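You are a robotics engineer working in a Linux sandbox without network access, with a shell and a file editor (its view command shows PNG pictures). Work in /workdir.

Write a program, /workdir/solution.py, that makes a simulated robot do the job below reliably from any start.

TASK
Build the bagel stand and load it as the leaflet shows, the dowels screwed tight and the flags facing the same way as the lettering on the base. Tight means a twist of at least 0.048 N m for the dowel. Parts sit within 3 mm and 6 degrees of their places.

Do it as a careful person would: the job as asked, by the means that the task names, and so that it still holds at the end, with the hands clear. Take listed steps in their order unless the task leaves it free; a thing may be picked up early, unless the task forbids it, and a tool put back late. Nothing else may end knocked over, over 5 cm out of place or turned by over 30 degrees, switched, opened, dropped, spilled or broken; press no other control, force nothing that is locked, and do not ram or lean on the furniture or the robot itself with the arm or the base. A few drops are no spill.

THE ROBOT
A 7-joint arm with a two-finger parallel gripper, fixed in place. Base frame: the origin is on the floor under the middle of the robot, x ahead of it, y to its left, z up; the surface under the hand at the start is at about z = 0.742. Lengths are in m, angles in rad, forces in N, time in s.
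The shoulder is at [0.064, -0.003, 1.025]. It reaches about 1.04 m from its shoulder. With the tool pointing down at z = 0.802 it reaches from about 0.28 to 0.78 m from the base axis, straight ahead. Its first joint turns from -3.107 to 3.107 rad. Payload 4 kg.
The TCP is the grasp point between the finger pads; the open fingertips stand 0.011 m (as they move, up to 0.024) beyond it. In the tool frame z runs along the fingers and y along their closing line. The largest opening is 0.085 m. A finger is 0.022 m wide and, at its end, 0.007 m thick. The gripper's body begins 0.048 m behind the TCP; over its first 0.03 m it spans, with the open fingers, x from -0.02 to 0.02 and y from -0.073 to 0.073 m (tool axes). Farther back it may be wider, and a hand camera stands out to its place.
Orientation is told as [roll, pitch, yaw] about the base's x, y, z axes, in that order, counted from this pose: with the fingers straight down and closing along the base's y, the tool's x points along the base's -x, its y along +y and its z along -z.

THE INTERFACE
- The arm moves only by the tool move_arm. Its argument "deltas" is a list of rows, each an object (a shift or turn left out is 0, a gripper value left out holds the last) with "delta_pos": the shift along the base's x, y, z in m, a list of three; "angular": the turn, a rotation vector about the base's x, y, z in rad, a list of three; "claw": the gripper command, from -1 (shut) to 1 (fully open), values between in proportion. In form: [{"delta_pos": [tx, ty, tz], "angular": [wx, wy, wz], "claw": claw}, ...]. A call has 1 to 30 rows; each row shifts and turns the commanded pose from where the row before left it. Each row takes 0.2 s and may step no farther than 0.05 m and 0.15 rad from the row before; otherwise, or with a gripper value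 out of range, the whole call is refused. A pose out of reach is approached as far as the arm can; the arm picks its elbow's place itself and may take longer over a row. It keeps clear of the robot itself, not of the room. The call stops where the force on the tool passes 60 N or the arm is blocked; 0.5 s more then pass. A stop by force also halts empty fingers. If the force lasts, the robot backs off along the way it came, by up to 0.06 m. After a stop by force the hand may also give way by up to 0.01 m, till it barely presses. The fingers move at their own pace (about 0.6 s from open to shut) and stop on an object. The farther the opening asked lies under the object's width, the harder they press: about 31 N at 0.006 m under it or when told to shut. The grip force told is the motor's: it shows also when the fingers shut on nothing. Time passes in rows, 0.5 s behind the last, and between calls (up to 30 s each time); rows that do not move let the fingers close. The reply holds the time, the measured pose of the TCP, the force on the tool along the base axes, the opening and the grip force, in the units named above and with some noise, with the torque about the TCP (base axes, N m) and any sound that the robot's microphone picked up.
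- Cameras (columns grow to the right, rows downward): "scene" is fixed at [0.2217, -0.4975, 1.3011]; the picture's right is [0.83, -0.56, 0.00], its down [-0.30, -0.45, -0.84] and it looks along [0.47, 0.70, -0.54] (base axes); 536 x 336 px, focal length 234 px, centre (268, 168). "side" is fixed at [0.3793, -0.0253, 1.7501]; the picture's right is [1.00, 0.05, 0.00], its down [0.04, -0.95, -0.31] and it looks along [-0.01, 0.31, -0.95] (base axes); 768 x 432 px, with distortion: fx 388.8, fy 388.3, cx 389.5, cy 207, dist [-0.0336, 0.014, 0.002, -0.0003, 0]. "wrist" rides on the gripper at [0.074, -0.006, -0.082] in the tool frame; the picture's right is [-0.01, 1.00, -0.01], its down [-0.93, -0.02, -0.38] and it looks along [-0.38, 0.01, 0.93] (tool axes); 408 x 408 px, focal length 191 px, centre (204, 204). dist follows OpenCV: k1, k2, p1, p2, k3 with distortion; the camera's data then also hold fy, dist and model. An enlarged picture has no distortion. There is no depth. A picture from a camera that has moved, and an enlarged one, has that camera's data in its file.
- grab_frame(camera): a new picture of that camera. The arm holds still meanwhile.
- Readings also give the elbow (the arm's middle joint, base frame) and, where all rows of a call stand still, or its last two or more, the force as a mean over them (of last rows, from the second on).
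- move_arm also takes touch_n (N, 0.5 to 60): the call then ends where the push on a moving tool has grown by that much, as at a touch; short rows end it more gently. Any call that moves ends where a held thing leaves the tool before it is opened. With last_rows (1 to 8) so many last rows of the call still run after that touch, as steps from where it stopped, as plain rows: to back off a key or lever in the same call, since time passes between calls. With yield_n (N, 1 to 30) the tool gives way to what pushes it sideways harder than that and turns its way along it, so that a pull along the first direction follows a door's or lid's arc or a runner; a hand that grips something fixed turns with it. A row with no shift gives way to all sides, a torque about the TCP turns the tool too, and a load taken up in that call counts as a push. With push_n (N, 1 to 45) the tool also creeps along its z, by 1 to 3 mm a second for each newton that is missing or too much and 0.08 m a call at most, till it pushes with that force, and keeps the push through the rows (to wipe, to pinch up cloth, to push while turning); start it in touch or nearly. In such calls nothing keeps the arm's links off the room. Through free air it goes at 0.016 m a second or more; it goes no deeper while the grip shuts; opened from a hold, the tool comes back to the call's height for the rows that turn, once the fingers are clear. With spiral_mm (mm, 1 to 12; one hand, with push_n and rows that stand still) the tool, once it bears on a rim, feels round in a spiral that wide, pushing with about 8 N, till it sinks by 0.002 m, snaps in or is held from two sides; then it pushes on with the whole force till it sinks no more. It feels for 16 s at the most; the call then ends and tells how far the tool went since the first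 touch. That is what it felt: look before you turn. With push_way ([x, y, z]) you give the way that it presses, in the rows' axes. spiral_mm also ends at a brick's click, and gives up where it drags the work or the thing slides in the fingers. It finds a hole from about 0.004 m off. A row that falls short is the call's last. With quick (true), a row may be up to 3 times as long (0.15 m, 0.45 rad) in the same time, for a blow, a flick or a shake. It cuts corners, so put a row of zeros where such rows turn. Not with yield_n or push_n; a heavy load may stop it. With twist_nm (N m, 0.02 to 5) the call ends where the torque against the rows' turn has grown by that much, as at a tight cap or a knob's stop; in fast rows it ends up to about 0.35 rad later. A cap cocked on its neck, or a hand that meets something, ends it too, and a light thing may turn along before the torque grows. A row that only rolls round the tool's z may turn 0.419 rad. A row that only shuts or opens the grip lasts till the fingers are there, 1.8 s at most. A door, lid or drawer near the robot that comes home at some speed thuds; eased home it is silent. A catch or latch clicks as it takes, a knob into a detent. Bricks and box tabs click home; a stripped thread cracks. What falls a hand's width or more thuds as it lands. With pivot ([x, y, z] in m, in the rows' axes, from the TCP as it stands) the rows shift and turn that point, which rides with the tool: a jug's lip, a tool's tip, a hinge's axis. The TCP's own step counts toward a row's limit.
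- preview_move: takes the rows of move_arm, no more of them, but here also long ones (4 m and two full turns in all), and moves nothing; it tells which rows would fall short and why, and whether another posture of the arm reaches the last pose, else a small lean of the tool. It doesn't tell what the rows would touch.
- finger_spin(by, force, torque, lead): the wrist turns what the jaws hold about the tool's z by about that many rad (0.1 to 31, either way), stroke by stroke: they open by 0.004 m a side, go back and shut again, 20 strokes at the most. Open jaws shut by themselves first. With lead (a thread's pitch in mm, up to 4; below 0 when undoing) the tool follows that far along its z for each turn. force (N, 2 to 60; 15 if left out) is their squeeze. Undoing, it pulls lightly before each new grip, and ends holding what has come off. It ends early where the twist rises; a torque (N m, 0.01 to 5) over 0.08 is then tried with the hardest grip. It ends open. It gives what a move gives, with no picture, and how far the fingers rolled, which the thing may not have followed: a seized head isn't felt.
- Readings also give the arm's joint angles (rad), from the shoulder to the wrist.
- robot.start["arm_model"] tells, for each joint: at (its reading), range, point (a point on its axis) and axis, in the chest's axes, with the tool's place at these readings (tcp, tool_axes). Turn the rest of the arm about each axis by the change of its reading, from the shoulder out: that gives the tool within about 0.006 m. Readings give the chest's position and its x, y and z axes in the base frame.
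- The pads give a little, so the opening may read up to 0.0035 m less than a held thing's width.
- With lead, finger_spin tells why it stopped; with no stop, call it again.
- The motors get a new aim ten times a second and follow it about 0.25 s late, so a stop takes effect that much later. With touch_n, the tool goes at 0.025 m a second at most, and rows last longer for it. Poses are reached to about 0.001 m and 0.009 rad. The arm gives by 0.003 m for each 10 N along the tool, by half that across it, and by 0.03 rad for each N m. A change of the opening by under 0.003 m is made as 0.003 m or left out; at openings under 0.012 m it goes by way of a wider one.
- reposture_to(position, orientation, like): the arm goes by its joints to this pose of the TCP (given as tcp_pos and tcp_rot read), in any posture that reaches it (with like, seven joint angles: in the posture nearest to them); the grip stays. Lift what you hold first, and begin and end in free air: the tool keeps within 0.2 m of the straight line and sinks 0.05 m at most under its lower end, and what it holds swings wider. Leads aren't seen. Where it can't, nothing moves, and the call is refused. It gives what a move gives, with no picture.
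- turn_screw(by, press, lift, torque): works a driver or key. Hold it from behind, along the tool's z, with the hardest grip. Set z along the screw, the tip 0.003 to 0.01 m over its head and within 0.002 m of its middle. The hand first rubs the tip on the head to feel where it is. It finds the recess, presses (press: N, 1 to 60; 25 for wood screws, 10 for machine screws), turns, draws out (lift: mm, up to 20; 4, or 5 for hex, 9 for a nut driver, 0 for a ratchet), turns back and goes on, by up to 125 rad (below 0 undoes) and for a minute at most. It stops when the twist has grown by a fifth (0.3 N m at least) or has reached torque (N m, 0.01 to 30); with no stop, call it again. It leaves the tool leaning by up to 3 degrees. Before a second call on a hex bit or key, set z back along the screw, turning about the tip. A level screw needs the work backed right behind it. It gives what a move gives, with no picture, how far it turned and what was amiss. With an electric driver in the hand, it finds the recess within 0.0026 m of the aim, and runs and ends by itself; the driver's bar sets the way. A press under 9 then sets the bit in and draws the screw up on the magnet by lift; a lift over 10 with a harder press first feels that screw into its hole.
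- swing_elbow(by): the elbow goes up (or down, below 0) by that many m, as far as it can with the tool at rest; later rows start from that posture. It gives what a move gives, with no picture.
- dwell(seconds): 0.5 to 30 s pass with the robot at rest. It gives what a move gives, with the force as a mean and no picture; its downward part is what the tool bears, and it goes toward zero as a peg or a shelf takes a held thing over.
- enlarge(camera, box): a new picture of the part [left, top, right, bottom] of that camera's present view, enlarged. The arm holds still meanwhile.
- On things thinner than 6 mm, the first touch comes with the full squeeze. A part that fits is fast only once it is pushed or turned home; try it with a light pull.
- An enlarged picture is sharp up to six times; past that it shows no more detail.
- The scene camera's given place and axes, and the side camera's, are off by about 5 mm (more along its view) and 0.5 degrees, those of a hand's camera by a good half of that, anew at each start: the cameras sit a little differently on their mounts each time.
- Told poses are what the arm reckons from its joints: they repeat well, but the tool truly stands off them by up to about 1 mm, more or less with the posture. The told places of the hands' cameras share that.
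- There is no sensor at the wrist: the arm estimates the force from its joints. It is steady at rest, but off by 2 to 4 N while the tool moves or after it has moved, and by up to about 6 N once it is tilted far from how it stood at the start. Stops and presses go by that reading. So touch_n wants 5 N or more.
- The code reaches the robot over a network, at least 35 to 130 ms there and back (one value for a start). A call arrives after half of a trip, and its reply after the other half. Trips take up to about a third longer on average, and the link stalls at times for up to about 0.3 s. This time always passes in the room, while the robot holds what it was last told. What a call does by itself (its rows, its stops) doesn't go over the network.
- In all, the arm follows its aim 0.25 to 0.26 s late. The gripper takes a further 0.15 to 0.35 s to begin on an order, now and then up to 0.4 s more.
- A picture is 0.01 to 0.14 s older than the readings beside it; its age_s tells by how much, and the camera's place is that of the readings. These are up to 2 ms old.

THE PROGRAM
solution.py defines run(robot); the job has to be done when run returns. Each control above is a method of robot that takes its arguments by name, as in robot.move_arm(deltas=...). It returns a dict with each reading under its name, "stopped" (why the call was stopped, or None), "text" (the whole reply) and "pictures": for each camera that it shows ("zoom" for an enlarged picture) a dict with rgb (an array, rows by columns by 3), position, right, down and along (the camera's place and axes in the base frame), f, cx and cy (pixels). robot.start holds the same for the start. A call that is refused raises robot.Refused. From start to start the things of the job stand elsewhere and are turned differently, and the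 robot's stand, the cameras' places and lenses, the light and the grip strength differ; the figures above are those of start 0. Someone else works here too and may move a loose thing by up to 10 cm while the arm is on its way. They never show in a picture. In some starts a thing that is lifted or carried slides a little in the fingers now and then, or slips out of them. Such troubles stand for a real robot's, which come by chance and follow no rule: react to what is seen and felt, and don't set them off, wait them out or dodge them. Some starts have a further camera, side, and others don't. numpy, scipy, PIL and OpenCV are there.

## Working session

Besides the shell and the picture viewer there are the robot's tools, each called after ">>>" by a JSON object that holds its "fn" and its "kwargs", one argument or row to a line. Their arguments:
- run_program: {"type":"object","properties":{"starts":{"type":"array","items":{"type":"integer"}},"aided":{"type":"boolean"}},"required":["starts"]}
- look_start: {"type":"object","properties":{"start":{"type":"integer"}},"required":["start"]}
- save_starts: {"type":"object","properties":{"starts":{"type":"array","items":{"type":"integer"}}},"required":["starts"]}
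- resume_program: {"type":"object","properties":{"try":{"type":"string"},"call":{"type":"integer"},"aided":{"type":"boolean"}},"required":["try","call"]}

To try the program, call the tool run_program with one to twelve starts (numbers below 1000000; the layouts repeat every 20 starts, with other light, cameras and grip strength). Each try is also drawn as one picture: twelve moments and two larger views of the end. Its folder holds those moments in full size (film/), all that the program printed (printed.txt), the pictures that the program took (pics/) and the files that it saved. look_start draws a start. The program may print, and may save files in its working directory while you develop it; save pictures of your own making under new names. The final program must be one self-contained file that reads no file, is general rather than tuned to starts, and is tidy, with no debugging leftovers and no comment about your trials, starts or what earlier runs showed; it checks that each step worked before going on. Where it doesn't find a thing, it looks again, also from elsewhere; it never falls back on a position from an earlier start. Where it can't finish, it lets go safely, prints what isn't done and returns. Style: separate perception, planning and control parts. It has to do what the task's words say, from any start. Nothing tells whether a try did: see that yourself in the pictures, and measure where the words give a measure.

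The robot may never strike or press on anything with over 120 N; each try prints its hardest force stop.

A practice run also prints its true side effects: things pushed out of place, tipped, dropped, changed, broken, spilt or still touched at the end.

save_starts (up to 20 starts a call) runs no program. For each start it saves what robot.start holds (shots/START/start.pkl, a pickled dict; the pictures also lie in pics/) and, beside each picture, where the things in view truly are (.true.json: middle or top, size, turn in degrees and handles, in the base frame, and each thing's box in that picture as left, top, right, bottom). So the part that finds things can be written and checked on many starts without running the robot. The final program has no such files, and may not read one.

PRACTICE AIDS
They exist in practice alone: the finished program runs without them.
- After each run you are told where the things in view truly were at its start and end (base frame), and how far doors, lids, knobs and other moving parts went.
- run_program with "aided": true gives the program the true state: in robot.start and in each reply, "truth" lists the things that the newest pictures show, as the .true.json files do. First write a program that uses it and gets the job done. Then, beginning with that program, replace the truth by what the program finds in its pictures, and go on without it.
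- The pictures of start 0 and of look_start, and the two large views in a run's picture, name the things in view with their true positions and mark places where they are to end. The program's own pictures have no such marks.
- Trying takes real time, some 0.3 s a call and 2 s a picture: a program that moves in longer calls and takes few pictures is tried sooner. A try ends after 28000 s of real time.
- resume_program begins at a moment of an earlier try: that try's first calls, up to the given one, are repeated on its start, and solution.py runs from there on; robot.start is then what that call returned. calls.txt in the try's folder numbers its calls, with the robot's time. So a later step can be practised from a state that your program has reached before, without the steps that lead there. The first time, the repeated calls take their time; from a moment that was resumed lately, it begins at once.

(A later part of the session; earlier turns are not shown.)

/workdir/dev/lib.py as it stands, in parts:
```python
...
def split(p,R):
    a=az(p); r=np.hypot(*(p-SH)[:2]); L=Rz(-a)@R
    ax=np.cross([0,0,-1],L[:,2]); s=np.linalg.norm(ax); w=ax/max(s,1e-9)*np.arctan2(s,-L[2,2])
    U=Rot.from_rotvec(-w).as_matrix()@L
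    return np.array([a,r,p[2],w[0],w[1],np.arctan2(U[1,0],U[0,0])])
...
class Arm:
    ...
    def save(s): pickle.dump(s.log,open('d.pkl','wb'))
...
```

View /tmp/setbacks065.png

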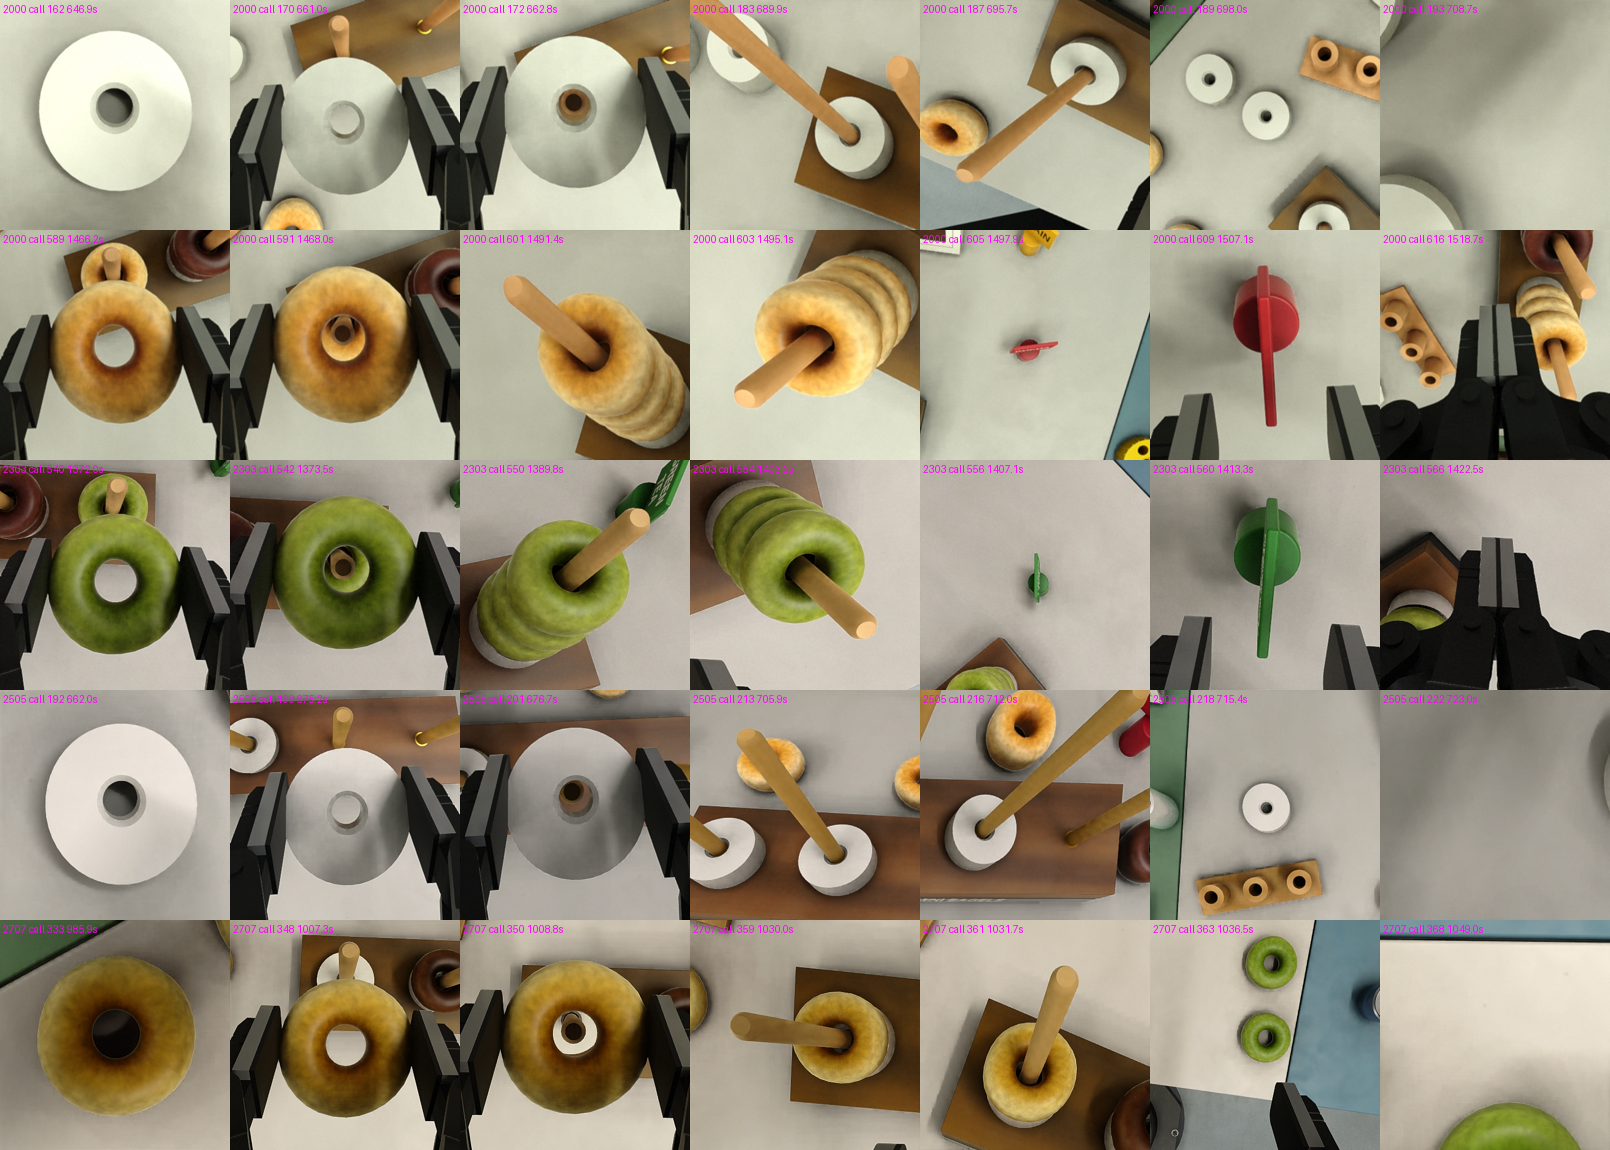

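View /tmp/ends065.png

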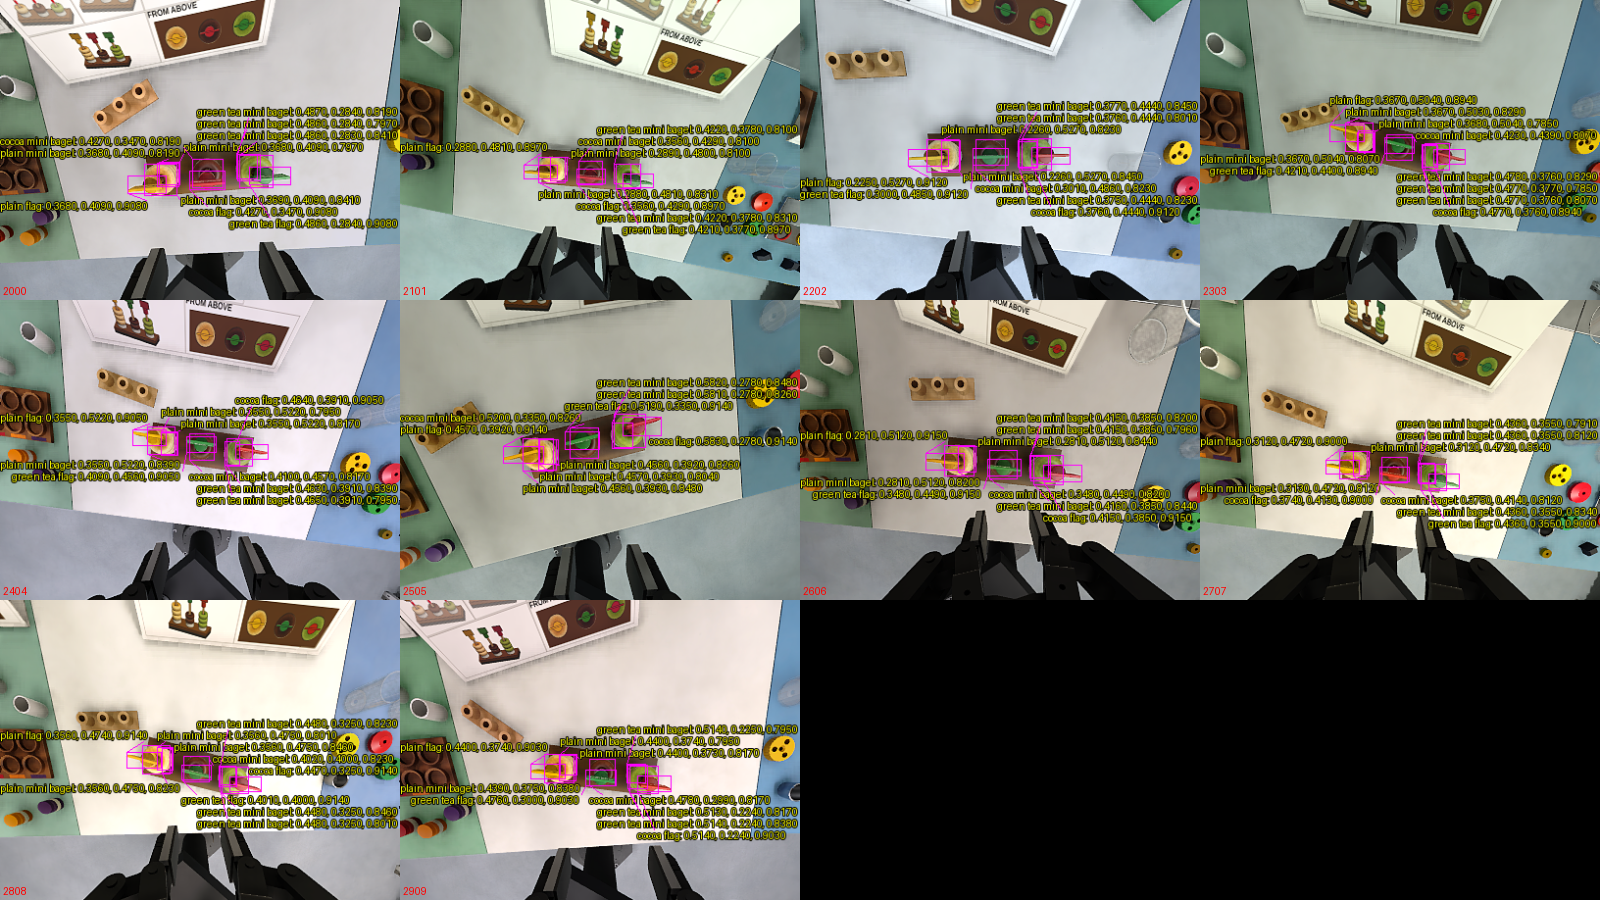

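```bash
cd /workdir && md5sum solution.py && python3 - <<'E'
import glob
from PIL import Image, ImageDraw
d='runs/065_start2505'
rows=[l.split() for l in open(d+'/calls.txt')]
en=[r for r in rows if r[3]=='enlarge']
pics=sorted(glob.glob(d+'/pics/*_zoom.png'),key=lambda p:int(p.split('/')[-1].split('_')[0]))
sel=[(r,p) for r,p in zip(en,pics) if int(r[0])>20][:6]
S=500
im=Image.new('RGB',(S*3,S*2))
for k,(r,p) in enumerate(sel):
    im.paste(Image.open(p).convert('RGB').resize((S,S)),((k%3)*S,(k//3)*S))
im.save('/tmp/leaf2505.png')
E
```

```text
2718f9ad923d4905d5c7cd86633d6934  solution.py
```

View /tmp/leaf2505.png

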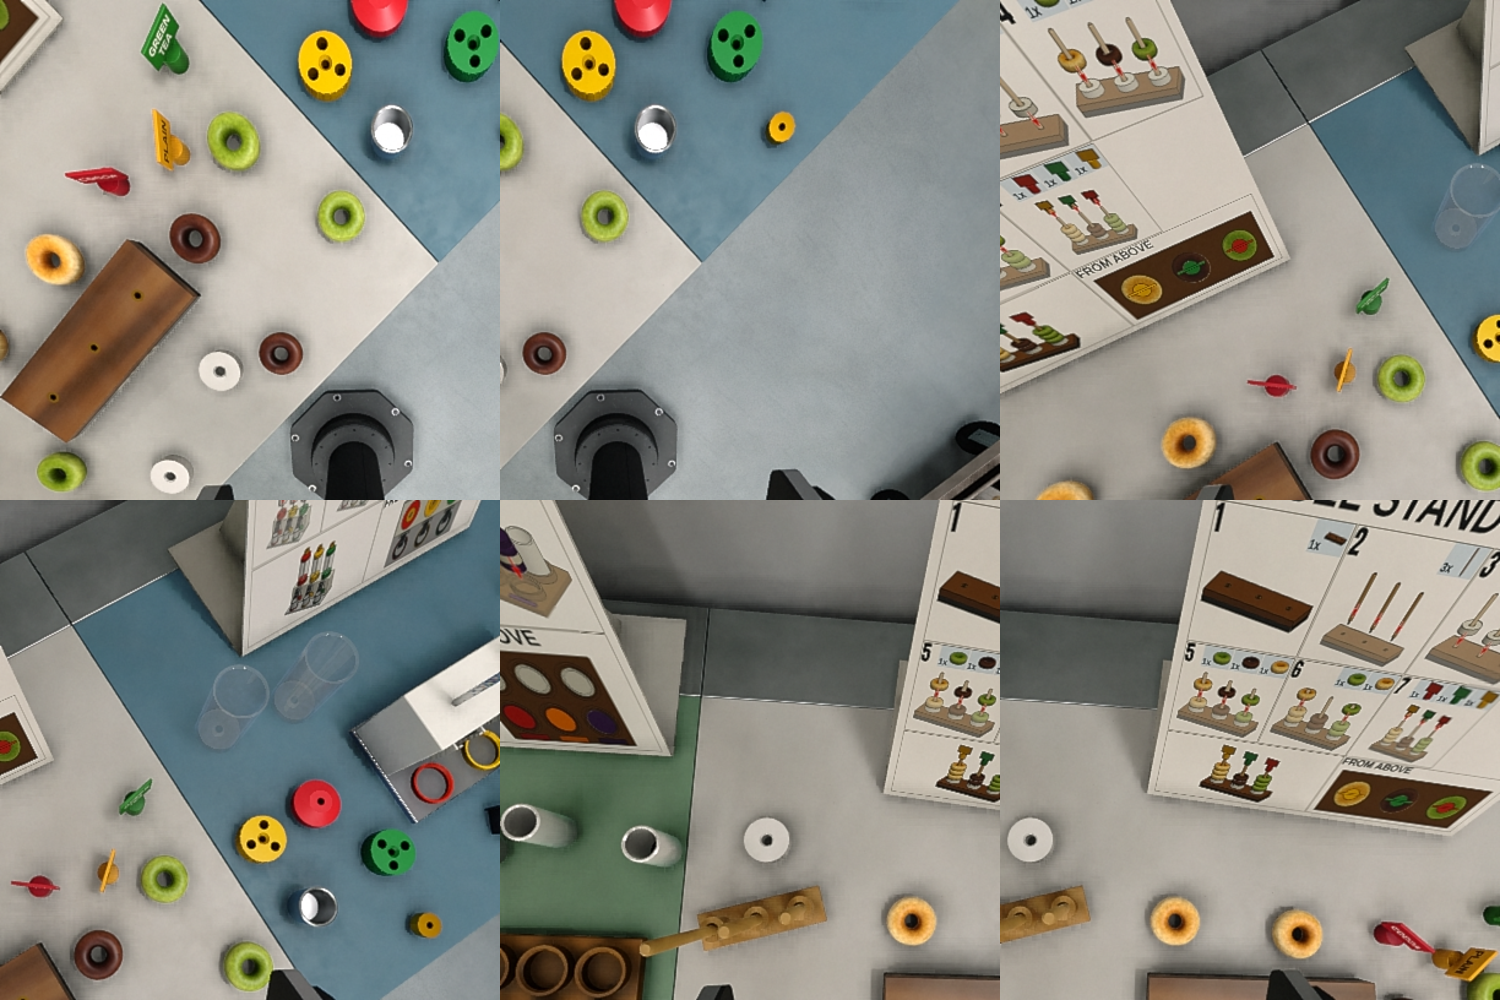

